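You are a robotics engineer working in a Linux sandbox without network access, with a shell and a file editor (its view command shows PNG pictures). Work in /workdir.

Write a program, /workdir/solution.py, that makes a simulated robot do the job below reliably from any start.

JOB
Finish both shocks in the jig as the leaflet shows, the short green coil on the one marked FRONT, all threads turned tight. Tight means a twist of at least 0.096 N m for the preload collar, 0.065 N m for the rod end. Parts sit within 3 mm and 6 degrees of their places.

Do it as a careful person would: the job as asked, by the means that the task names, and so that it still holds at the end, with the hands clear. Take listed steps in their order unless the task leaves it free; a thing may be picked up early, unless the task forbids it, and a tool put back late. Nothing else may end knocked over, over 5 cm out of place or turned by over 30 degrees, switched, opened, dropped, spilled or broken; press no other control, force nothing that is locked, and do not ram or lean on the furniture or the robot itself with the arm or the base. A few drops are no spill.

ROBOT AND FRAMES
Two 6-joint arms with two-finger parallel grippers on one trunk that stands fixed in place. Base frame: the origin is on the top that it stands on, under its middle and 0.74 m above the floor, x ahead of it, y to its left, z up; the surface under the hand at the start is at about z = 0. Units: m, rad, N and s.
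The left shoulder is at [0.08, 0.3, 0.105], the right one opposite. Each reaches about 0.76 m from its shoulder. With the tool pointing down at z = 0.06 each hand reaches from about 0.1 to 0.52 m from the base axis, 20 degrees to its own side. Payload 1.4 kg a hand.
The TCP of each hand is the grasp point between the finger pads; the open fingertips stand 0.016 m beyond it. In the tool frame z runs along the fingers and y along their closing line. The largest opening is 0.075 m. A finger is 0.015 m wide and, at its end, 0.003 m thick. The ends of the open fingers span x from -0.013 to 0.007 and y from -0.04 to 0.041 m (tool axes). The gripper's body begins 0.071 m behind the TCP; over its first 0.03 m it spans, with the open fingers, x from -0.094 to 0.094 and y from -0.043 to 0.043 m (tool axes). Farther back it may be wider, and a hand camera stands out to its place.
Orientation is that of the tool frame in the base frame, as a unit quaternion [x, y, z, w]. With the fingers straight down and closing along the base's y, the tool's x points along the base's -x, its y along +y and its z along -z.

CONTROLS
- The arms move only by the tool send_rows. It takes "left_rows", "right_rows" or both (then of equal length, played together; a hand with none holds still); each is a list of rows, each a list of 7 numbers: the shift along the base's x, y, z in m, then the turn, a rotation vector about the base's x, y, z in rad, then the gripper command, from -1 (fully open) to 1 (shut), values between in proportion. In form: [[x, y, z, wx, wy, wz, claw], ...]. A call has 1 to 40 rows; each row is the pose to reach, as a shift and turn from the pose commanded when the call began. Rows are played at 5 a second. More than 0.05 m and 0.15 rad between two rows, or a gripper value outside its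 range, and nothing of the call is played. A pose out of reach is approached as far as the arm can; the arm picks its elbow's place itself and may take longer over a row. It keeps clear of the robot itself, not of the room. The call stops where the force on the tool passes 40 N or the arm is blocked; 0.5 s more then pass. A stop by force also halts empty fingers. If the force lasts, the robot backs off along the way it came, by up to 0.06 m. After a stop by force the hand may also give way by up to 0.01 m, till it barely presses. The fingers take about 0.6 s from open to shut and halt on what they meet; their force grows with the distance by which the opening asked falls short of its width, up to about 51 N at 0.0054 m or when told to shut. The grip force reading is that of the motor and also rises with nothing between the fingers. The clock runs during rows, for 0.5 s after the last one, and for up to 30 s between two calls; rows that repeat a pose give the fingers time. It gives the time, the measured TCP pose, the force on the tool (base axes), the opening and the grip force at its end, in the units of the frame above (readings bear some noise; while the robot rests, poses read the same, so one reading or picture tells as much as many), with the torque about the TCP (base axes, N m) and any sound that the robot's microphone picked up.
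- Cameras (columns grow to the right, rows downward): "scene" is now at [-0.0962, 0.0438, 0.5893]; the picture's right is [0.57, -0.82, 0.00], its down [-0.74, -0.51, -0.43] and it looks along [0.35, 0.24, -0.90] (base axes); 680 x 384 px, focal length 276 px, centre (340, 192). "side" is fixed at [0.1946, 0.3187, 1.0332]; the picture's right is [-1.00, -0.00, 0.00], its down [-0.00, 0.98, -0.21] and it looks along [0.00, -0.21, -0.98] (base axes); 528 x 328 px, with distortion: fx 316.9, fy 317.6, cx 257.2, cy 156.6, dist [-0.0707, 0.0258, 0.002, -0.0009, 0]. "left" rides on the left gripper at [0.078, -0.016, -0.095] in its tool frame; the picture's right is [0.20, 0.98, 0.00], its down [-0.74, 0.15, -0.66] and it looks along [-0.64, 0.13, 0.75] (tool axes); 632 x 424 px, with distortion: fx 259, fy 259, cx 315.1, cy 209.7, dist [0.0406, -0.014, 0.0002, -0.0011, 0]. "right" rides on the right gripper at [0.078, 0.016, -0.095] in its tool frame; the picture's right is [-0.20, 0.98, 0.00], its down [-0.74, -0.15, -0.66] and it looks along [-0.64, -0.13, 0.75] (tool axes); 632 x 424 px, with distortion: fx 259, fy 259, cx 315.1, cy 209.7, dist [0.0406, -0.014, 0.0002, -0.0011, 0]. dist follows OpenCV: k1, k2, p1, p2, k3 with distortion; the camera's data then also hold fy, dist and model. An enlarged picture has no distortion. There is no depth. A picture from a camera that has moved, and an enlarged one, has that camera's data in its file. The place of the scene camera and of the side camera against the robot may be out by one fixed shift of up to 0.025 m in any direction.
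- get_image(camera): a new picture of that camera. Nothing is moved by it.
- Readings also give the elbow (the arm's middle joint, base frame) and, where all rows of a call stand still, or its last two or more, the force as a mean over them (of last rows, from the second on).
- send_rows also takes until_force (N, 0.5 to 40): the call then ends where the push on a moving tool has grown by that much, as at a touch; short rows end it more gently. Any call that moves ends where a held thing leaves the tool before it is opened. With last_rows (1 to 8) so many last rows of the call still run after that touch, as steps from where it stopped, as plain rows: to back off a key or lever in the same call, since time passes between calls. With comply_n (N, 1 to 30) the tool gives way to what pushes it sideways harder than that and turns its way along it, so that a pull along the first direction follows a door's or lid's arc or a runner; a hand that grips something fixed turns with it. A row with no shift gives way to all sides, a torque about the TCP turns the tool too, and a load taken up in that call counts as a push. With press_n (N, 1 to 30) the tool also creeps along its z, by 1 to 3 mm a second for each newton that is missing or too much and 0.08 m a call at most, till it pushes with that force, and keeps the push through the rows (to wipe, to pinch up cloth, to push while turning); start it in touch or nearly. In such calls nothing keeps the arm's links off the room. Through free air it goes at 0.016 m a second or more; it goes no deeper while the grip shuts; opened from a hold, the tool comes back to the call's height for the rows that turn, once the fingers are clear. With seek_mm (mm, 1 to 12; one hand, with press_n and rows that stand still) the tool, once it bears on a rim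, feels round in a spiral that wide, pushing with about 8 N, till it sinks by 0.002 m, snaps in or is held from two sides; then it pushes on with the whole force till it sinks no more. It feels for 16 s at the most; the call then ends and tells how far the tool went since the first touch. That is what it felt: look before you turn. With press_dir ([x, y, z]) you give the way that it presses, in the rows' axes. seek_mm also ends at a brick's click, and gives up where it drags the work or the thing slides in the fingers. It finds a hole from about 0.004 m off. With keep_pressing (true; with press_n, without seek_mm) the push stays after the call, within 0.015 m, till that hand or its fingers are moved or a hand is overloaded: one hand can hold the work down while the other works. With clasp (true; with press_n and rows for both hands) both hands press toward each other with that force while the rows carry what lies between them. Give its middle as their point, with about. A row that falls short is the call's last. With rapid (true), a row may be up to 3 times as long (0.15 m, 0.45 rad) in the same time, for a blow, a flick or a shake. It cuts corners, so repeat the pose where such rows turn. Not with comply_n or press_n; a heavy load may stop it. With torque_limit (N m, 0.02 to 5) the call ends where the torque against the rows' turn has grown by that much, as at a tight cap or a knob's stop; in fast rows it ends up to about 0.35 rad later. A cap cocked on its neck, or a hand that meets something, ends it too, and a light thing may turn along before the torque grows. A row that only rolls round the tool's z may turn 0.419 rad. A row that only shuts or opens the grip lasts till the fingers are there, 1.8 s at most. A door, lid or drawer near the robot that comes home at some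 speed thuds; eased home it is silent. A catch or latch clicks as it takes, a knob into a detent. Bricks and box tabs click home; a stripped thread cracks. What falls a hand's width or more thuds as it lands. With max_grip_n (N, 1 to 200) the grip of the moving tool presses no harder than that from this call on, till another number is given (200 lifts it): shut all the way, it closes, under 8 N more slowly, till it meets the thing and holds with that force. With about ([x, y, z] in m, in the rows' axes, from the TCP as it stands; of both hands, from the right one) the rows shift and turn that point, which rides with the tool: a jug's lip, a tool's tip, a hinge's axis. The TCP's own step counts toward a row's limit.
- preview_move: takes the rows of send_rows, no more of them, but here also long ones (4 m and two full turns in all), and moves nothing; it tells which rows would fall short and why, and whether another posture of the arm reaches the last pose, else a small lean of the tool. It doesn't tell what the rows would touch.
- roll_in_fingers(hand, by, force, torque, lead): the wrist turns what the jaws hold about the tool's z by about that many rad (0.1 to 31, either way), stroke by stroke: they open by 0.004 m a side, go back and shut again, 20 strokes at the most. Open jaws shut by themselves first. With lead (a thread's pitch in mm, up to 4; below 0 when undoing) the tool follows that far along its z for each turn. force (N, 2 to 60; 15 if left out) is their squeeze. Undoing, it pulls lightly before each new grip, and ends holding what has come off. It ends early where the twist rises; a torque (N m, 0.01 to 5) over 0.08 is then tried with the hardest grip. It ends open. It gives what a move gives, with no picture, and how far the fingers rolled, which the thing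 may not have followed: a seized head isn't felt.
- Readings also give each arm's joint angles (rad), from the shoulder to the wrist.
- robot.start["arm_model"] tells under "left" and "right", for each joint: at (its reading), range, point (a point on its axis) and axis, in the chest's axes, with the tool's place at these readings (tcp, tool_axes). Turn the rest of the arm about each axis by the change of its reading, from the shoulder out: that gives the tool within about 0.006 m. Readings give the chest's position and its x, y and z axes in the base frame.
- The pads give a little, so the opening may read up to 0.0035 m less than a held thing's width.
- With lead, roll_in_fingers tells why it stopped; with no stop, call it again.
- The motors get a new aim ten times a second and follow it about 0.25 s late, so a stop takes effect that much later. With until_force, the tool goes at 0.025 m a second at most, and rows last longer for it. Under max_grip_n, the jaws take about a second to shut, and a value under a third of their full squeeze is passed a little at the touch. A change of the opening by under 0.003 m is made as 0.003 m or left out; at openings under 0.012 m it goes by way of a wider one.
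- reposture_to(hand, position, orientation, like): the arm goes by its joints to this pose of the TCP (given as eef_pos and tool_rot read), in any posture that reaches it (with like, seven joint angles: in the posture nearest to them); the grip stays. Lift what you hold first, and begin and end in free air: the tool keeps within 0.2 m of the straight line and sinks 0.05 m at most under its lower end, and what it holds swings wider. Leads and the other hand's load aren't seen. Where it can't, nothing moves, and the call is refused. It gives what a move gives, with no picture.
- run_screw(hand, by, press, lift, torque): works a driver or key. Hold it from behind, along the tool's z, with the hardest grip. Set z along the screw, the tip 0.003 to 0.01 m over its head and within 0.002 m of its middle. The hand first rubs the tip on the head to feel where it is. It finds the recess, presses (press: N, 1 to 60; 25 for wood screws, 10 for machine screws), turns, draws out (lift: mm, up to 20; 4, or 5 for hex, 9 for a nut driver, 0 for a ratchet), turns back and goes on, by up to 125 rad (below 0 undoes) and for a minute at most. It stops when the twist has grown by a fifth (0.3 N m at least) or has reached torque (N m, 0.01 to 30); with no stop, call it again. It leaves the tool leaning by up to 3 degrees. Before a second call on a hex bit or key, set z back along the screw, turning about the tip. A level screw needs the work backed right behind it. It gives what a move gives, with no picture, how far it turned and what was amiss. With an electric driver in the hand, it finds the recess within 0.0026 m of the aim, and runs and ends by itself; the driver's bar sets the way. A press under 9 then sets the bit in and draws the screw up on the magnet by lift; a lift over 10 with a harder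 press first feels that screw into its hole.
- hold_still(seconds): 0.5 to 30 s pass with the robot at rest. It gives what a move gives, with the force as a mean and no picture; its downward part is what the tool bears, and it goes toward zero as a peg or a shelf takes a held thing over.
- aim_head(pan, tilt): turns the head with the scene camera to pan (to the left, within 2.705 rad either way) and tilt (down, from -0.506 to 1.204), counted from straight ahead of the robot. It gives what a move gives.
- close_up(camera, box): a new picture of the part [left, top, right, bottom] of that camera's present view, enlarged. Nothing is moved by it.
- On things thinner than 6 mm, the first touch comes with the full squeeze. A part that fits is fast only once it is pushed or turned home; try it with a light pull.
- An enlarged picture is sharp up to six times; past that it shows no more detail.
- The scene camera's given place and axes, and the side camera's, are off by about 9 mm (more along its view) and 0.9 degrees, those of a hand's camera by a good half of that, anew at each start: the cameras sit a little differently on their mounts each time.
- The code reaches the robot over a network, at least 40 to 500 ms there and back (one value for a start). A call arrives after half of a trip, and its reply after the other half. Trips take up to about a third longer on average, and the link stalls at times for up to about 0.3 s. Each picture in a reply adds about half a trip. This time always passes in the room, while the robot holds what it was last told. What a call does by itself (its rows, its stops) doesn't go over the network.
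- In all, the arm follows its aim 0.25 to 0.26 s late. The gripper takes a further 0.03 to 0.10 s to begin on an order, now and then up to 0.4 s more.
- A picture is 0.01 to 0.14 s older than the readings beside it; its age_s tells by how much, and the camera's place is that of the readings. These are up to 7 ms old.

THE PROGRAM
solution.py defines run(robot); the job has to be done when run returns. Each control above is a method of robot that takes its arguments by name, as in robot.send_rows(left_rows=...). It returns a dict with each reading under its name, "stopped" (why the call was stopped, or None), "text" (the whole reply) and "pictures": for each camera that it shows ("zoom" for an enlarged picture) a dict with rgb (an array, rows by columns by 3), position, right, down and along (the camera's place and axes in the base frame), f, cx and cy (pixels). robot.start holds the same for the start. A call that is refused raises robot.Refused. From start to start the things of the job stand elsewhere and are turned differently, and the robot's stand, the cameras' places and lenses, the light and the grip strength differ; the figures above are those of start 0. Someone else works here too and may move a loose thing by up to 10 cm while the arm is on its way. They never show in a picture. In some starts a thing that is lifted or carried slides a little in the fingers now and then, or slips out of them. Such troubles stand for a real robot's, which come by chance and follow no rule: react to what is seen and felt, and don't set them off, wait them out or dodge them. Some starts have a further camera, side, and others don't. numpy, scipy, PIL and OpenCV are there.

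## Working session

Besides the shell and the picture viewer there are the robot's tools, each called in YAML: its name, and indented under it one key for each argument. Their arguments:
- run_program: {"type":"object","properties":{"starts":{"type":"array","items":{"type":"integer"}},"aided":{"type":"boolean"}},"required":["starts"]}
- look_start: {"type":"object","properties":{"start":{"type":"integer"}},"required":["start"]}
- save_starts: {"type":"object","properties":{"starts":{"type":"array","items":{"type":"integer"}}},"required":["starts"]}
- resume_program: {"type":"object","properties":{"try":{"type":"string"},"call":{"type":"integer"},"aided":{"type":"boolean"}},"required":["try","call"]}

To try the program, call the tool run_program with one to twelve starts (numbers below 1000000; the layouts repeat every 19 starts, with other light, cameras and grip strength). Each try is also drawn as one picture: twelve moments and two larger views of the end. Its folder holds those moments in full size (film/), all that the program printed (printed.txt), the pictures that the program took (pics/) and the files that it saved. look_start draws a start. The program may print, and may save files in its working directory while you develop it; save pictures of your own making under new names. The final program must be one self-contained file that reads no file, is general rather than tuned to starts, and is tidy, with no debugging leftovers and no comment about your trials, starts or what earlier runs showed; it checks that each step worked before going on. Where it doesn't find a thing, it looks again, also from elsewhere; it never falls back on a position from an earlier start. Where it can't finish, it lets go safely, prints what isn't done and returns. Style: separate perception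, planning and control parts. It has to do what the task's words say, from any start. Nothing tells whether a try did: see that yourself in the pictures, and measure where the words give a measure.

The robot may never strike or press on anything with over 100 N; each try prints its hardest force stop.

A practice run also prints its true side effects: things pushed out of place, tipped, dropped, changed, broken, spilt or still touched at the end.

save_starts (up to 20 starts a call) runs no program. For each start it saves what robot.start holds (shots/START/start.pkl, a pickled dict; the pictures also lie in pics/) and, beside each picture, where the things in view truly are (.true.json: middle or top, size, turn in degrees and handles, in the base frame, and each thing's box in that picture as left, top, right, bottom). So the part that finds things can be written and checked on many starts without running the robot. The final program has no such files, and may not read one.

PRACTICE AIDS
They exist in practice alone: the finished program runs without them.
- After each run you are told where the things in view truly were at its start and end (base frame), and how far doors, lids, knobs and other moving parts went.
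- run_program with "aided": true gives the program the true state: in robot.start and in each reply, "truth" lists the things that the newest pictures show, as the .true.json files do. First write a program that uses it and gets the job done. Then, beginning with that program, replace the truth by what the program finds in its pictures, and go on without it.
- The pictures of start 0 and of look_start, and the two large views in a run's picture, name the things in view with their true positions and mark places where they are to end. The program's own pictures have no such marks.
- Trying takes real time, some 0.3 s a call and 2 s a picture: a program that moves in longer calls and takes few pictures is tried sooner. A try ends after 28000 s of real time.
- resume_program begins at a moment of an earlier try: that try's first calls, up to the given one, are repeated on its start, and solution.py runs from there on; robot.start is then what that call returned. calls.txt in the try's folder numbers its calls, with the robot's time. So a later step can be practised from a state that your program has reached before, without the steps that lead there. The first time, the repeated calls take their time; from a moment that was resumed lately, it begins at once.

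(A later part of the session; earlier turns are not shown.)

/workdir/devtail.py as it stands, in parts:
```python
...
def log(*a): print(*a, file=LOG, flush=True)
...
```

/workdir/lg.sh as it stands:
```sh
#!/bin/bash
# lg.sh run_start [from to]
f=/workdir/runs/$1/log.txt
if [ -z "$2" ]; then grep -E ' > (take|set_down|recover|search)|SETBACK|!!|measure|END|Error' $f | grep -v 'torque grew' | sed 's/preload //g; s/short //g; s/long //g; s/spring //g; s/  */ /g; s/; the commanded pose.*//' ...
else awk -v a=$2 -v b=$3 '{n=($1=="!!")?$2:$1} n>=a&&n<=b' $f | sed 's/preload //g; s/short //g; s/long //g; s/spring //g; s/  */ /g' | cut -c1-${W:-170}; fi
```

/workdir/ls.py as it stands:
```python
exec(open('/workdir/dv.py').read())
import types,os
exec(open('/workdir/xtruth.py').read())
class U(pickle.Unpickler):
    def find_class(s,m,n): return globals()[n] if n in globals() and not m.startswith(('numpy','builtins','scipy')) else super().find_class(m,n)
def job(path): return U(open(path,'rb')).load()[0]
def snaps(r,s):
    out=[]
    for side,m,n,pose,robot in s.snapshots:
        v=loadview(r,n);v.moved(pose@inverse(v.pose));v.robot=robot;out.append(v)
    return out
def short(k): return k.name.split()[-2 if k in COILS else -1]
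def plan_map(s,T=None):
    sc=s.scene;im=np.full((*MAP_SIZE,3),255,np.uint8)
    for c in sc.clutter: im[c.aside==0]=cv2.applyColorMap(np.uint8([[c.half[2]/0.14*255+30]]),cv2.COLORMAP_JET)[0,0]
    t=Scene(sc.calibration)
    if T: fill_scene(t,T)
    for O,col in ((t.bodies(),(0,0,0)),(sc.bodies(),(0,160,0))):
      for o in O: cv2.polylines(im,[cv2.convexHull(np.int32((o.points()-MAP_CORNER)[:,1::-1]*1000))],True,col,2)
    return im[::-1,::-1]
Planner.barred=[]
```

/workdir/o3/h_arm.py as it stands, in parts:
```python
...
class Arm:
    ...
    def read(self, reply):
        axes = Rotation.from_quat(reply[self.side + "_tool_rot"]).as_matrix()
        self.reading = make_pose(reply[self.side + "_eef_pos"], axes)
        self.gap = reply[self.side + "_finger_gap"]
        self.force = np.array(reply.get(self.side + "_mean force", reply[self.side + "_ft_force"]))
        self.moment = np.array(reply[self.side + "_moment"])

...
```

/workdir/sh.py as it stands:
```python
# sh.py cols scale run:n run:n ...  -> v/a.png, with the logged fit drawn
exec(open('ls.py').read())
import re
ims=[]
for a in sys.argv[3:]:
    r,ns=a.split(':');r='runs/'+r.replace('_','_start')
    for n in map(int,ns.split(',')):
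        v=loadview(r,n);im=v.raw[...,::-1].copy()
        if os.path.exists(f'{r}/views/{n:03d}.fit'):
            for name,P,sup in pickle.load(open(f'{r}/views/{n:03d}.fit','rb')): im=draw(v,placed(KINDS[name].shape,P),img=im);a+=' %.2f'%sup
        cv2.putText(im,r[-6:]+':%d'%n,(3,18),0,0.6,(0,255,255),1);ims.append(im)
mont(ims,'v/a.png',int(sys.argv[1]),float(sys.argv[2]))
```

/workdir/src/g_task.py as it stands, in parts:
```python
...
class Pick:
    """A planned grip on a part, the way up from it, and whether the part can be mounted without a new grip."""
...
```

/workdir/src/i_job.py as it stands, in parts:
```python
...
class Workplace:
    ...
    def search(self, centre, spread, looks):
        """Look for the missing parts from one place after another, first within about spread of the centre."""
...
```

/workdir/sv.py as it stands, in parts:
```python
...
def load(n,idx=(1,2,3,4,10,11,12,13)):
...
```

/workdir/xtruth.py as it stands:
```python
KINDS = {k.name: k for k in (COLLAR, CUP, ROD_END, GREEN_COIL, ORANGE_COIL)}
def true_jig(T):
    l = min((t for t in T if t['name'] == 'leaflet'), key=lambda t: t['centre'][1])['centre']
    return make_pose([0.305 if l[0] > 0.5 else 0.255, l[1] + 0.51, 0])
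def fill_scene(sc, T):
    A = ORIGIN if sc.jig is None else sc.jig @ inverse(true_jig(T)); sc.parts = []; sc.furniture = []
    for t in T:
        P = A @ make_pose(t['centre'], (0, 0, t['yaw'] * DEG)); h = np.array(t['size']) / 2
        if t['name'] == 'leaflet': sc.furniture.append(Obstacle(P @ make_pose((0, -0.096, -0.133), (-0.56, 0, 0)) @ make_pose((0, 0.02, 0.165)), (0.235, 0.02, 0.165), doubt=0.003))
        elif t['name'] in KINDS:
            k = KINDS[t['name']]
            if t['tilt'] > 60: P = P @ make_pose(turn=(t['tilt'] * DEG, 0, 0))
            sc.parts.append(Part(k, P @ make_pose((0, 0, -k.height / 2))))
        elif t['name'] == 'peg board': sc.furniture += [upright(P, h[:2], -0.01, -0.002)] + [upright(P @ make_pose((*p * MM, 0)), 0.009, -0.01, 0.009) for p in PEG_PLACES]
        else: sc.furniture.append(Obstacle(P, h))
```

```bash
cd /workdir && W=190 ./lg.sh 042_start76 544 604
```

```text
 544 follow -> lag [-2. -2.3 -4.3] j[ 2 -10 -11 3 1 1] F[ 0.6 0.5 -1. ] M[ 0.03 -0.04 -0.01] gap 25.4
 544 > take Pick(right rod end<[ 205.5 -113.8 7.6] z[-0.76 0.64 -0.14]> 3.96 th92 w23 True) t=955
 546 settle -> [-0.2 -0.2 1.9 0.1 0.1 -0.3]
 547 fit_part rod end -> Fit(0.85,172,<[ 203.8 -112. 9. ] z[-0.76 0.64 -0.12]>)
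 548 settle -> [-0.7 -0.8 -1.5 -0.2 0.1 -0.1]
 549 fit_part rod end -> Fit(0.86,176,<[ 203.7 -112.1 8.8] z[-0.76 0.64 -0.12]>)
 550 settle -> [-0.2 0.7 1.5 0.2 -0.1 0.2]
 551 fit_part rod end -> Fit(0.85,181,<[ 203.1 -111.8 8.6] z[-0.76 0.64 -0.12]>)
 554 settle -> [-0. 0. -0.4 0.1 0.1 0.1]
 556 follow -> lag [-0.6 -2.8 -4. ] j[ -1 -5 -15 8 -4 0] F[-0.4 0.3 -1.4] M[ 0.01 -0.01 0.03] gap 13.3 part <[ 202.5 -114.3 41.5] z[-0.76 0.64 -0.12]>
 557 fit_part rod end -> Fit(0.89,168,<[ 202.8 -114.8 41.9] z[-0.77 0.62 -0.15]>)
 557 check_hold right -> rod end<[21.4 -0.1 11.9] z[-1. 0.02 0.06]>
 557 > run t=977
 560 fit_part rod end -> Fit(0.92,162,<[311.7 158.9 144.8] z[-0. -0.01 1. ]>)
 560 check_hold right -> rod end<[21.5 -0.1 11.8] z[-1. 0.01 0.07]>
 561 follow -> lag [1. 0.1 4.7] j[ 1 9 8 -14 -3 -2] F[0.3 0.4 1.2] M[-0.05 -0.01 0. ] gap 13.3 part <[309.9 160.4 137.1] z[-0. -0. 1.]>
 562 settle -> [-0.6 -0.5 1. 0.1 -0.1 -0.1]
 564 fit_part rod end -> Fit(0.91,161,<[309.6 159. 132.7] z[-0. -0. 1.]>)
 564 check_hold right -> rod end<[21.5 -0.1 11.7] z[-1. 0.01 0.07]>
 567 settle -> [-0.2 0.1 -0.4 0.1 -0. -0.1]
 568 follow -> lag [0. 1.1 8.1] j[-1 11 8 0 -3 0] F[1.1 0.7 0.4] M[ 0. 0. -0.02] gap 13.3 part <[309.8 162.4 123.8] z[-0. -0.01 1. ]>
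 569 follow -> lag [ -0.5 -0.4 -10.1] j[ -1 -18 -6 3 -3 -3] F[ 0.5 -0.2 -1.9] M[ 0.09 -0.04 0.02] gap 13.3 part <[309.4 162.3 124.4] z[ 0. -0. 1.]>
 572 settle -> [-0.4 -0.7 -1.5 -0.2 0. -0.1]
 573 follow -> lag [0.2 0.9 8.7] j[ -1 16 9 -12 -3 -1] F[-0.1 0.3 1.4] M[-0.05 -0.01 -0.02] gap 13.3 part <[312. 158.7 124.6] z[-0. -0.01 1. ]>
 574 follow -> lag [0.4 0.2 7. ] j[ 2 11 0 8 6 1] F[-0.5 -0.7 0. ] M[-0.02 -0.05 0.05] gap 13.3 part <[310.3 159.6 123.3] z[-0.01 -0.02 1. ]>
 575 follow -> lag [0.1 0.1 6.8] j[ 2 10 -4 18 7 -1] F[ 0.5 1.4 -1.9] M[ 0.08 -0.03 0.03] gap 13.3 part <[309.7 159.6 123.7] z[-0.01 -0.03 1. ]>
 576 follow -> lag [-0.7 -1.7 -4.1] j[ 0 -4 -12 13 1 1] F[ 0.2 0.8 -1.7] M[ 0.08 -0.05 -0.02] gap 13.3 part <[309.3 158.4 130.6] z[-0.01 -0.03 1. ]>
 577 settle -> [-0.5 -0.4 -1.7 -0.2 0.1 0.1]
 579 fit_part rod end -> Fit(0.92,162,<[309.6 159.2 130. ] z[ 0.01 -0. 1. ]>)
 579 check_hold right -> rod end<[21.5 0.1 11.7] z[-1. 0.01 0.07]>
 582 settle -> [0.4 0.2 0.4 0.2 0.1 0. ]
 583 follow -> lag [0.5 2. 6.9] j[ 0 10 12 -12 1 -2] F[-0.3 -1.1 2.4] M[-0.05 0.03 0.02] gap 13.3 part <[307.5 163. 122.6] z[-0. -0.01 1. ]>
 584 follow -> lag [ -0.3 -0.7 -10. ] j[ 0 -16 -8 4 2 1] F[ 0.5 1.8 -3.5] M[ 0.07 -0.01 0. ] gap 13.3 part <[307.2 162.5 124.5] z[0. 0.01 1. ]>
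 587 settle -> [-0.1 0.1 -0.9 -0.5 -0. -0. ]
 588 follow -> lag [ 0.6 -0.8 9.9] j[ 2 24 3 -11 2 4] F[0.4 1. 0.7] M[-0.09 0.04 0. ] gap 13.3 part <[309.9 156.9 125.7] z[-0. -0.01 1. ]>
 589 follow -> lag [0.8 0.3 7.4] j[ 3 11 1 9 5 2] F[-0.6 1.3 -1.7] M[ 0.01 -0.03 0.04] gap 13.3 part <[308.2 159.6 123.6] z[-0.01 -0.02 1. ]>
 590 follow -> lag [ 0.2 -1.4 6.8] j[ 3 19 -5 -2 7 3] F[ 0. -1. 0.7] M[-0.06 -0.02 0. ] gap 13.3 part <[310.5 159. 124.1] z[-0.01 -0.01 1. ]>
 !! 592 send_rows None ['heard: thud']
 592 follow -> lag [-0.7 -1.9 -4.2] j[ -1 -2 -11 6 -2 -2] F[ 0.4 0.3 -1.5] M[ 0.03 -0.01 0. ] gap 25.4
 592 > tighten rod end FRONT t=1048
 592 strokes rod end FRONT -> Strokes(left p10 [ 70. -130.])
 592 strokes rod end FRONT -> Strokes(left p10 [ 70. -130.])
 592 > run t=1048
 595 add_jig -> Fit(0.97,112,<[312.5 117.8 1.2] z[ 0. -0. 1.]>)[ 0.7 -0.1 0.1 -0.3 -0.2 -1.8]
 596 settle -> [ 0.1 -1.5 -0.8 0.3 -0.4 -0.1]
 597 follow -> lag [-0.7 -0.5 1.3] j[ 6 14 -9 9 7 8] F[-3.1 0.1 -1.3] M[ 0. -0.07 0.02] gap 24.2
 598 follow -> lag [ 1.7 0.3 -0. ] j[ 4 -8 9 -5 12 5] F[-1.9 1.4 -1.8] M[-0.01 -0.04 -0.02] gap 24.2
 599 add_jig -> Fit(0.84,49,<[311.4 116.4 0.6] z[ 0. -0. 1.]>)[ 1.2 -0. 0.1 0.7 -2.8 -0.5]
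 600 settle -> [ 0.7 -0.7 0.3 0.3 -0.1 0. ]
 601 SETBACK in stroke: the rod end is not on its thread
 603 follow -> lag [-0.2 1.9 1.5] j[-4 1 5 -9 4 3] F[-1.4 1.2 -0.7] M[-0.01 0. 0. ] gap 24.2
 604 follow -> lag [ 0.6 -0.5 1.1] j[ -2 -9 14 -11 -5 -1] F[ 2.1 -0.7 2.1] M[-0.03 0.04 0.01] gap 24.2
 604 SETBACK in run: the rod end is not on its thread
 604 SETBACK in tighten: the rod end is not on its thread
 604 > recover t=1073
```

```bash
cd /workdir && cat > t48.py <<'E'
import re,glob,sys
for f in sorted(sum((glob.glob(f'runs/{r}_*/log.txt') for r in sys.argv[1:]),[])):
    L=open(f).read().split('\n');i=0
    for i,l in enumerate(L):
        if '> take' in l and 'rod end' in l: th=re.search(r'th(-?\d+)',l).group(1);side=l.split('Pick(')[1][0];rod=True
        elif '> take' in l: rod=False
        if '> run' in l and rod and 'strokes' not in L[i-1]:
            j=i+1
            while j<len(L) and ' > ' not in L[j]: j+=1
            B=L[i+1:j]
            lev=[float(re.search(r'part <\[ *\S+ +\S+ +([\d.]+)',b).group(1)) for b in B if 'follow' in b and 'part <' in b and float(re.search(r'lag \[ *\S+ +\S+ +(-?[\d.]+)',b).group(1))>2.5][0:]
            tip=139.6 if lev and min(lev)>131 else 123.7
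            lev=[round(x-tip,1) for x in lev if x-tip<5]
            print(f.split('/')[1].replace('start',''),side,th,'bear',sum('add_jig' in b for b in B),'/',sum('check_hold' in b for b in B),*lev,'THUD' if any('thud' in b for b in B) else '', 'SB' if any('SETBACK' in b for b in B) else '')
E
python t48.py 036 038 039 042 | sort -k3,3n
```

```text
036_54 l -67 bear 2 / 2 3.0 2.2 0.6 0.7  
036_58 l -67 bear 2 / 2 -0.2 2.8 3.1 0.3 0.3  
036_60 l -67 bear 3 / 3 1.0 3.7 4.4 4.4 3.7 3.2 0.8 1.1  
036_60 r -67 bear 0 / 2 3.8 1.0 1.1  
038_50 r -67 bear 2 / 2 2.0 0.5 0.5  
038_57 l -67 bear 0 / 2 3.2 1.0 0.6  
038_63 r -67 bear 3 / 3 1.0 1.6 1.6 1.4 2.8 3.8 1.2 1.3  
039_101 r -67 bear 0 / 2 2.2 -0.3 -0.1  
039_63 r -67 bear 2 / 2 3.8 1.3 1.3  
039_73 r -67 bear 1 / 2 4.3 1.6 1.6  
039_74 l -67 bear 2 / 2 0.1 2.9 0.0 0.0  
039_74 r -67 bear 2 / 2 3.1 0.3 0.4  
042_139 r -67 bear 2 / 2 3.4 3.4 0.8 1.1  
042_76 r -67 bear 0 / 2 1.8 -1.3 -0.5  
042_77 l -67 bear 2 / 2 0.4 3.5 0.6 0.6  
042_78 r -67 bear 0 / 2 0.7 2.3 -0.8 -0.7  
042_79 l -67 bear 2 / 2 0.4 3.6 1.3 1.3  
042_79 r -67 bear 2 / 2 4.9 2.2 2.2  
036_50 l -59 bear 3 / 3 1.4 1.6 1.6 1.2 4.0 0.8 0.9  
036_52 r -59 bear 0 / 2 3.4 0.9 1.0  
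036_59 r -59 bear 0 / 2 0.6 4.2 1.0 1.6  
036_59 r -59 bear 1 / 2 2.1 -0.7 -0.6  
036_61 l -59 bear 2 / 2 2.9 3.3 0.6 0.7  
036_62 r -59 bear 0 / 2 4.4 1.5 1.6  
036_66 r -59 bear 1 / 2 4.0 1.4 1.5  
036_66 r -59 bear 3 / 3 2.8 2.4  
036_67 l -59 bear 2 / 2 1.1 3.4 1.4 1.3  
038_50 l -59 bear 2 / 2 3.7 3.8 0.9 0.8  
038_63 r -59 bear 3 / 3 3.2 4.9 2.5 2.4  
038_64 r -59 bear 0 / 2 0.6 3.7 0.9 0.9  
038_65 l -59 bear 2 / 2 3.1 3.1  
038_69 l -59 bear 0 / 2 1.5 4.8 4.8 1.9 1.9  
038_72 r -59 bear 3 / 3 4.3 3.8 3.6  
038_75 r -59 bear 3 / 3 3.3 3.6 3.7 3.7 3.2 3.1  
039_101 r -59 bear 3 / 6 2.1 3.2 2.8 2.9 2.9 2.9 1.9 2.1 2.1 1.9 4.2 2.0 1.8  
039_63 r -59 bear 6 / 6 2.5 2.7 3.0 2.9 5.0 3.3 -1.8 -2.0 2.8 -1.1 2.4 2.3  
039_71 r -59 bear 0 / 2 3.5 1.0 1.1  
039_73 l -59 bear 3 / 3 0.3 0.3 0.3 0.2 3.0 0.1 0.3  
039_82 r -59 bear 2 / 3 3.5 4.3 2.5 2.1  
039_82 r -59 bear 3 / 3 1.3 1.4 1.2 1.2 1.4 4.3 4.5 1.5 1.4  
039_88 l -59 bear 3 / 3 0.8 0.8 1.1 1.0 3.9 0.7 0.8  
042_139 r -59 bear 2 / 3 2.8 2.6 2.7 2.8 4.3 2.3 2.1  
042_158 r -59 bear 2 / 2 3.6 0.8 0.9  
042_78 r -59 bear 0 / 2 1.8 2.7 0.1 0.1  
042_80 l -59 bear 3 / 3 3.0 3.7 3.8 -2.8 3.9 3.1 0.9 1.0  
042_84 l -59 bear 2 / 3 4.4 4.6 4.7 -1.7 4.8 3.9 1.8 1.8  
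042_84 l -52 bear 2 / 2 4.0 3.6  
036_52 l 76 bear 0 / 3 2.0 2.0 1.8 -5.0 1.1 -0.3 -0.3 -0.5 -0.4  
039_71 l 76 bear 0 / 6 2.3 2.2 -4.5 -4.3 3.3 3.0 3.2 -3.6 -1.9 -3.4 -3.6 -3.7 -1.0 3.5 -3.5 -4.0 3.4 -3.1 -3.6 -3.9  SB
039_88 l 76 bear 0 / 2 1.4 1.5 1.5 -1.8 -1.5  
036_61 l 84 bear 0 / 2 0.8 1.1 1.0 -1.5 -1.3  
038_64 l 84 bear 0 / 2 -2.3 -2.9 -4.4  
038_69 l 84 bear 0 / 2 1.2 2.2 -1.2 -1.1  
038_75 r 84 bear 0 / 2 -0.7 -1.2 -2.1 -3.6  
042_80 l 84 bear 0 / 3 2.0 2.1 1.8 -4.7 2.6 2.6 2.5 -0.6 -0.6  
042_83 l 84 bear 0 / 2 0.1 -0.7 -1.7 -1.8  
038_70 l 91 bear 0 / 2 0.0 1.0 0.7 -2.0 -1.9  
039_57 r 91 bear 0 / 3 -0.2 0.2 0.3 0.1 -0.2 -0.1 -0.8 -2.6 -2.9  
039_71 r 91 bear 0 / 2 1.2 -1.9 -1.8  
042_158 r 91 bear 0 / 2 0.1 -0.3 -2.8 -2.8  
036_54 l 92 bear 0 / 2 1.9 1.1 -1.0 -0.5  
036_58 l 92 bear 0 / 2 1.6 1.7 -1.2 -1.0  
036_59 r 92 bear 0 / 1  SB
036_62 r 92 bear 0 / 2 1.3 1.1 0.4 -1.4 -1.4  
036_67 r 92 bear 0 / 2 0.5 0.5 0.7 -2.4 -2.1  
038_57 r 92 bear 0 / 3 -0.8 -0.7 -0.5 -0.4 -1.5 -0.4 -1.8 -3.2 0.3 THUD SB
038_65 r 92 bear 0 / 2 0.6 0.3 -1.6 -1.8  
038_68 l 92 bear 0 / 3 0.9 1.0 0.8 0.8 0.1 -2.1 -2.1  
038_68 r 92 bear 0 / 2 1.4 1.4 -1.5 -1.4  
038_70 l 92 bear 0 / 2 0.9 -1.7 -1.7  
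038_70 l 92 bear 0 / 3 0.6 1.0 -2.3 -5.0 -2.3  SB
038_72 l 92 bear 0 / 2 2.9 2.8 2.8 -0.3 -0.1  
039_120 r 92 bear 0 / 2 0.0 -2.6 -2.9  
039_57 r 92 bear 0 / 3 -0.4 -0.3 -0.2 -0.5 -3.5 -0.3 -3.4 -3.3  
039_89 l 92 bear 0 / 2 0.1 0.0 0.1 -2.9 -2.8  
042_76 r 92 bear 0 / 2 -1.3 -0.6 -1.7 -3.8  
042_76 r 92 bear 0 / 3 0.1 0.9 -0.4 0.0 -1.1 2.0 -0.1 0.4 THUD 
042_77 l 92 bear 0 / 4 0.5 0.6 0.5 -2.3 1.4 -4.2 -3.6 0.5 0.7 0.6 -2.4 -2.1  
042_78 r 92 bear 0 / 3 1.4 1.6 1.6 -1.4  SB
042_83 r 92 bear 0 / 2 -3.4 -0.3 -2.7 -2.6  
036_62 l 100 bear 0 / 2 -3.1  SB
039_89 l 100 bear 0 / 2 0.4 0.5 -2.5 -2.2  
```

```bash
cd /workdir && python sh.py 2 0.8 042_76:563,564,578,579
```

```text
(no output)
```

View /workdir/v/a.png

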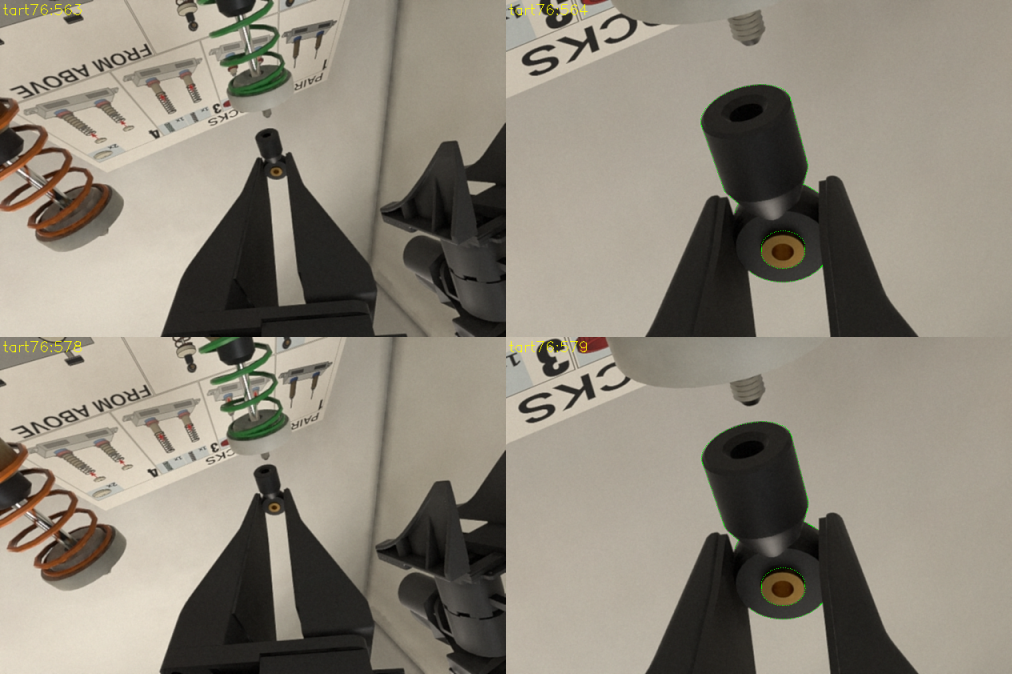

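```bash
cd /workdir && W=170 ./lg.sh 042_start84 108 126; ./lg.sh 042_start158; cat > t49.py <<'E'
import re,glob,sys
# large forces outside screwing
for f in sorted(sum((glob.glob(f'runs/{r}*/log.txt') for r in sys.argv[1:]),[])):
    ctx='';out=[]
    for l in open(f):
        if ' > ' in l and '> run' not in l: ctx=l.split('>')[1].split()[0]
        m=re.search(r'F\[ *(\S+) +(\S+) +(-?[\d.]+) *\]',l)
        if m:
            F=[float(x) for x in m.groups()];n=sum(x*x for x in F)**.5
            if n>(14 if ctx=='tighten' else 8): out.append('%s:%s:%d'%(l.split()[0],ctx[:4],n))
    print(f.split('/')[1],*out)
E
python t49.py 042_
```

```text
 108 settle -> [0.6 1. 0.9 0.2 0. 0. ]
 110 follow -> lag [ -1.3 -4. -17.2] j[ -1 -23 -16 5 -1 0] F[ 0.5 -0.7 -1.8] M[ 0.01 -0.01 0.04] gap 27.8 part <[182.5 218.4 20.6] z[-0. 0.04 1. ]>
 111 fit_part collar -> Fit(0.73,154,<[183.4 218.1 20.5] z[0. 0.03 1. ]>)
 111 check_hold right -> collar<[ 9.4 -0.6 17.4] z[-0.64 -0.01 -0.77]>
 111 > run t=155
 113 add_jig -> Fit(0.95,188,<[304.9 102.9 -0.6] z[ 0. -0.01 1. ]>)[ 1.4 0.4 -0.4 -1.3 -0.3 -2.7]
 114 fit_part collar -> Fit(0.74,154,<[301.7 139.5 134.4] z[0.01 0.02 1. ]>)
 114 check_hold right -> collar<[ 9.4 -0.6 17.3] z[-0.64 -0.01 -0.77]>
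 115 follow -> lag [-2.6 -1.4 -6.3] j[ 0 4 -25 10 12 6] F[1.6 3.9 1.2] M[-0.06 0.03 0.03] gap 27.8 part <[305.9 142.2 126. ] z[0.01 0.01 1. ]>
 117 SETBACK in settle: the hand is held up
 118 follow -> lag [-0.3 -2.5 -3.8] j[ 3 20 -47 30 4 0] F[-1.8 -4.9 -2.1] M[ 0.04 -0.03 -0.03] gap 27.8 part <[304.3 140.7 134.1] z[0.01 0.01 1. ]>
 118 SETBACK in run: the hand is held up
 118 > recover t=168
 120 follow -> lag [-1.5 -2.3 -4.8] j[ 1 20 -49 27 5 1] F[-3.2 -8.2 -3.5] M[ 0.06 -0.05 0.02] gap 27.8 part <[302.6 138.1 158.3] z[0.02 0.02 1. ]>
 120 > run t=170
 122 add_jig -> Fit(0.94,116,<[303.3 103.8 -0.3] z[-0. -0. 1.]>)[-1.8 -0.1 -0.3 -0.7 2.8 -0.2]
 123 fit_part collar -> Fit(0.66,136,<[308.3 140.9 140.8] z[-0.01 -0.01 1. ]>)
 123 check_hold right -> collar<[ 9.4 -0.6 17.5] z[-0.63 -0.01 -0.78]>
 124 follow -> lag [ 1.4 -2.5 -2.3] j[ 5 4 -13 5 0 -3] F[-0.6 -1.2 0.5] M[-0.01 0.01 -0.07] gap 27.8 part <[304.6 143. 131.6] z[0.01 0.01 1. ]>
 126 settle -> [-0.5 -0.7 -3.2 -0.3 0.3 -0.1]
68 > search [0.32 0.01 0. ] 0.3000 22 t=74
 91 > take Pick(right collar<[193.5 214.1 2.5] z[ 0. -0.01 1. ]> 4.21 th40 w39 True) t=109
 95 SETBACK in take: the collar is not where it was
 95 > recover t=122
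 96 > search [0.19 0.21 0.01] 0.1200 8 t=124
 100 > take Pick(right collar<[156.6 146.6 1.6] z[ 0.02 -0. 1. ]> 4.25 th29 w39 True) t=132
 239 measure collar FRONT -> 0.0005
 239 > take Pick(right collar<[264.7 5. 2.8] z[-0.01 -0.01 1. ]> 4.15 th40 w39 True) t=394
 358 measure collar REAR -> 0.0001
 358 > take Pick(left green coil<[ 239.9 -146.3 0.1] z[-0.01 0.01 1. ]> 4.24 th29 w35 True) t=633
 369 > search [ 0.24 -0.15 0.03] 0.1200 8 t=656
 369 > take Pick(right green coil<[ 209.6 -148.6 23. ] z[0.77 0.27 0.57]> 4.24 th70 w35 True) t=656
 374 > search [ 0.24 -0.14 0.04] 0.1200 8 t=668
 374 > take Pick(right green coil<[ 228. -143.1 20.4] z[ 0.93 0.36 -0.11]> 2.97 th-59 w35 True) t=668
 403 measure green coil FRONT -> -0.0043
 403 > take Pick(right orange coil<[322.1 178.3 5.2] z[-0. 0.02 1. ]> 4.22 th40 w35 True) t=724
 439 measure orange coil REAR -> -0.0009
 439 > take Pick(left cup<[ 362.2 -132.3 1.1] z[-0.01 0. 1. ]> 4.29 th29 w37 True) t=785
 470 measure cup FRONT -> 0.0003
 470 > take Pick(left cup<[330. 301.9 2.1] z[-0. -0.01 1. ]> 4.15 th29 w37 True) t=838
 501 measure cup REAR -> 0.0010
 501 > take Pick(left rod end<[369.8 236.6 7.5] z[ 0.98 -0.21 0.02]> 2.96 th108 w23 False) t=890
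 506 > search [0.38 0.23 0.01] 0.1200 8 t=906
 506 > take Pick(left rod end<[366.6 231.3 6.7] z[ 1. -0.03 -0.08]> 2.85 th108 w23 False) t=906
 519 > set_down left FRONT t=934
 525 > take Pick(right rod end<[152. 49.5 7.6] z[ 0.93 -0.35 -0.14]> 3.76 th91 w23 True) t=948
 633 measure rod end FRONT -> 0.0016
 633 > take Pick(left rod end<[349.2 -6.4 8. ] z[ 0.57 -0.82 -0.1 ]> -1.43 th-180 w34 False) t=1219
 648 > set_down left REAR t=1250
 654 > take Pick(right rod end<[156.9 55.2 7.6] z[ 0.56 -0.82 -0.14]> 3.92 th-59 w23 True) t=1265
 771 measure rod end REAR -> 0.0012
END tilts []
END cpu 91.011927806
042_start139
042_start158
042_start76 645:take:8
042_start77
042_start78
042_start79
042_start80
042_start81
042_start83
042_start84 120:reco:9
```

```bash
cd /workdir && W=170 ./lg.sh 042_start158 358 388; ls runs/042_start158/views | grep -E '^3[5-8].*png' | tr '\n' ' '
```

```text
 358 fit_part collar -> Fit(0.68,75,<[317. -35.2 32.1] z[-0.04 0. 1. ]>)
 358 measure collar REAR -> 0.0001
358 > complete green coil FRONT t=633
 358 > take Pick(left green coil<[ 239.9 -146.3 0.1] z[-0.01 0.01 1. ]> 4.24 th29 w35 True) t=633
 362 settle -> [ 2.2 -2. 4.3 -1.1 -0.8 0.3]
 363 fit_part green coil -> Fit(0.93,268,<[ 238.8 -145. 13.8] z[ 0.15 -0.01 0.99]>)
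 364 settle -> [-1.2 -0.1 0.7 -0.7 -0.2 -0. ]
 365 fit_part green coil -> Fit(0.91,261,<[ 238.3 -145.3 13.1] z[0.18 0.03 0.98]>)
 367 settle -> [-2.2 1.7 -4.2 0.5 0.6 -0.2]
 368 fit_part green coil -> Fit(0.25,72,<[ 240.5 -163.7 6.8] z[0.24 0.47 0.85]>)
 368 fit_part green coil -> Fit(0.86,244,<[ 209.6 -148.6 23. ] z[0.77 0.27 0.57]>)
 369 follow -> lag [-2. 1. -4.1] j[ -1 -4 -8 1 -11 3] F[-0.6 2.6 -1.1] M[-0.06 0.01 0. ] gap 35.1
 369 > search [ 0.24 -0.15 0.03] 0.1200 8 t=656
 369 > take Pick(right green coil<[ 209.6 -148.6 23. ] z[0.77 0.27 0.57]> 4.24 th70 w35 True) t=656
 372 settle -> [ 0.3 0.8 -0.6 -0. 0.3 -0.3]
 373 fit_part green coil -> Fit(0.47,135,<[ 229. -146. 0.9] z[0.88 0.41 0.24]>)
 373 fit_part green coil -> Fit(0.90,258,<[ 291. -118.7 10.2] z[-0.93 -0.36 0.11]>)
 374 follow -> lag [0.8 0.6 0.3] j[ 4 -7 8 -4 4 -6] F[2.3 0.3 0.6] M[-0.01 0. 0.02] gap 35.1
 374 > search [ 0.24 -0.14 0.04] 0.1200 8 t=668
 374 > take Pick(right green coil<[ 228. -143.1 20.4] z[ 0.93 0.36 -0.11]> 2.97 th-59 w35 True) t=668
 376 settle -> [ 0.3 0.4 0.2 0.1 0.1 -0. ]
 377 fit_part green coil -> Fit(0.85,241,<[ 291.1 -118.4 11.9] z[-0.93 -0.36 0.11]>)
 378 settle -> [ 0.7 0.1 1.3 0.1 -0.2 -0. ]
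 379 fit_part green coil -> Fit(0.83,239,<[ 291.7 -118.8 11.8] z[-0.93 -0.36 0.12]>)
 380 settle -> [-1. -0.5 -0.7 -0.2 0.2 0.1]
 381 fit_part green coil -> Fit(0.79,227,<[ 292. -118.9 11.9] z[-0.93 -0.35 0.12]>)
 382 settle -> [ 0.2 -0.3 -0.3 -0. 0. -0.2]
 384 follow -> lag [-2.2 -1.7 -4.4] j[ -2 -4 -14 7 0 -1] F[ 0.2 0. -1.6] M[ 0.04 0.01 -0.01] gap 25.7 part <[ 289.9 -120.6 44.3] z[-0.93 -0.35 0.12]>
 385 fit_part green coil -> Fit(0.75,216,<[ 289.7 -121.1 44.5] z[-0.92 -0.36 0.13]>)
 385 check_hold right -> green coil<[-25.9 -0. 23.3] z[ 0.86 -0.01 -0.5 ]>
 385 > run t=686
 387 add_jig -> Fit(0.78,190,<[315.9 10.6 1.8] z[ 0.01 -0.01 1. ]>)[-3.2 1.4 2.4 4.1 0.6 2.6]
 388 fit_part green coil -> Fit(0.75,217,<[320.3 46.1 142.4] z[ 0. -0.01 1. ]>)
 388 check_hold right -> green coil<[-24.8 0. 23.1] z[ 0.86 -0.01 -0.51]>
357.png 358.png 363.png 365.png 368.png 373.png 377.png 379.png 381.png 385.png 387.png 388.png 
```

```bash
cd /workdir && python sh.py 3 0.6 042_158:363,365,368,373,377,381; grep -h "" runs/042_start158/calls.txt | sed -n '358,368p'; ls runs/042_start158/film
```

```text
358 633.3 s close_up
359 637.2 s send_rows
360 641.6 s send_rows
361 644.0 s send_rows
362 646.4 s send_rows
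363 646.4 s close_up
364 649.4 s send_rows
365 649.5 s close_up
366 652.4 s send_rows
367 654.8 s send_rows
368 654.9 s close_up
00_0s.png
01_48s.png
02_101s.png
03_149s.png
04_235s.png
05_371s.png
06_574s.png
07_749s.png
08_926s.png
09_1082s.png
10_1334s.png
11_1535s.png
```

View /workdir/v/a.png

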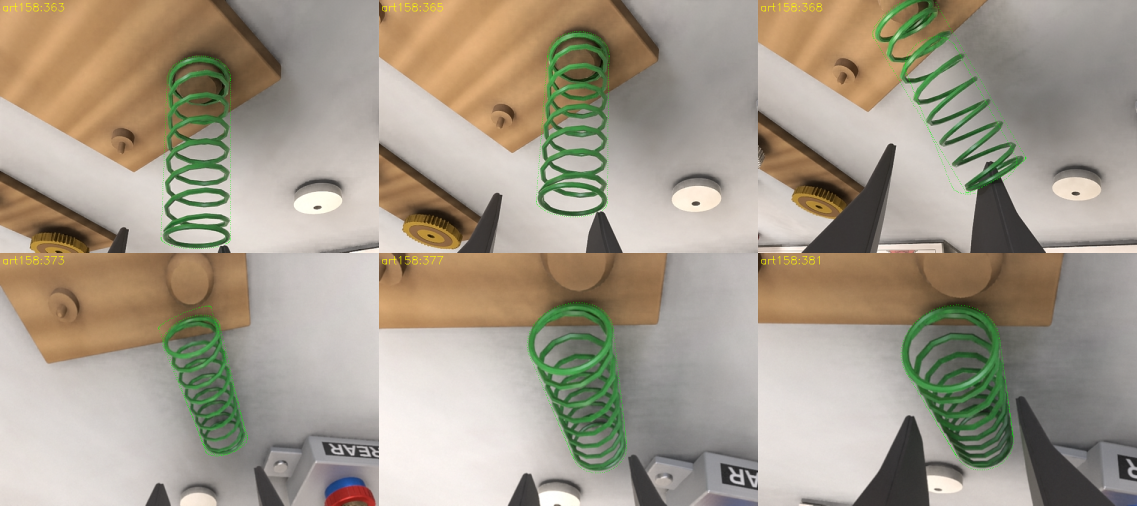

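```bash
cd /workdir && cat > t50.py <<'E'
exec(open('ls.py').read())
import glob
for f in sorted(glob.glob('runs/042_start158/views/*.fit')):
    for n,p,s in pickle.load(open(f,'rb')):
        if 'green' in n and int(f.split('/')[-1][:-4])<360: print(f[-7:],p[:3,3]*1000,p[:3,2],s)
ims=[cv2.imread(f) for f in sorted(glob.glob('runs/042_start158/film/*.png'))]
print(ims[0].shape)
h,w=ims[0].shape[:2]
cv2.imwrite('v/a.png',np.hstack([cv2.resize(ims[i][int(h*.25):int(h*.65),int(w*.38):int(w*.62)],(380,360),interpolation=cv2.INTER_CUBIC) for i in (0,6,7)]))
E
python t50.py
```

```text
091.fit [ 239.87 -146.28   -0.49] [-0.01  0.01  1.  ] 0.7569444444444444
(400, 640, 3)
```

View /workdir/v/a.png

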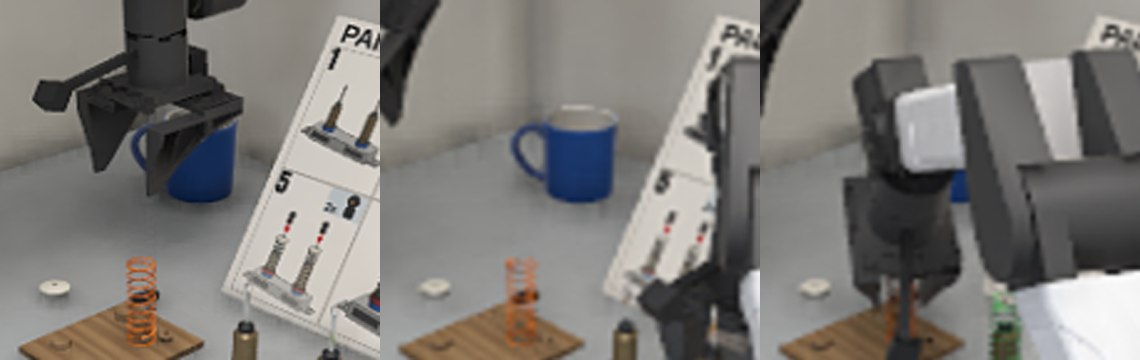

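```bash
cd /workdir && python - <<'E'
import cv2,glob,numpy as np
ims=[cv2.imread(f) for f in sorted(glob.glob('runs/042_start158/film/*.png'))]
v=cv2.imread('runs/042_start158/views/091.png')
cv2.imwrite('v/a.png',np.hstack([cv2.resize(v,(450,300)),*[cv2.resize(ims[i][150:400,340:640],(360,300),interpolation=cv2.INTER_CUBIC) for i in (0,7)]]))
E
ls shots | tr '\n' ' '; python - <<'E'
import json,glob
for s in (6,25):
  for f in glob.glob(f'/workdir/shots/{s}/pics/*side*.true.json')[:1] or glob.glob(f'/workdir/shots/{s}/pics/*scene*.true.json')[:1]:
    T=json.load(open(f));T=T if isinstance(T,list) else T.get('things',T)
    for t in T:
        if t['name'] in('peg board','short green coil'): print(s,t)
E
```

```text
0 1 10 11 12 13 14 15 16 17 18 2 3 4 5 6 7 8 9 6 {'name': 'short green coil', 'centre': [0.23, -0.138, 0.042], 'size': [0.026, 0.026, 0.068], 'yaw': -79.0, 'tilt': 0, 'foot_top_z': [0.008, 0.076], 'box': [310, 154, 325, 173]}
6 {'name': 'peg board', 'centre': [0.285, 0.188, 0.01], 'size': [0.1, 0.124, 0.019], 'yaw': -90.0, 'tilt': 0, 'foot_top_z': [0.0, 0.019], 'box': [162, 128, 205, 175]}
6 {'name': 'peg board', 'centre': [0.198, -0.172, 0.01], 'size': [0.1, 0.124, 0.019], 'yaw': -79.0, 'tilt': 0, 'foot_top_z': [0.0, 0.019], 'box': [304, 154, 357, 210]}
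```

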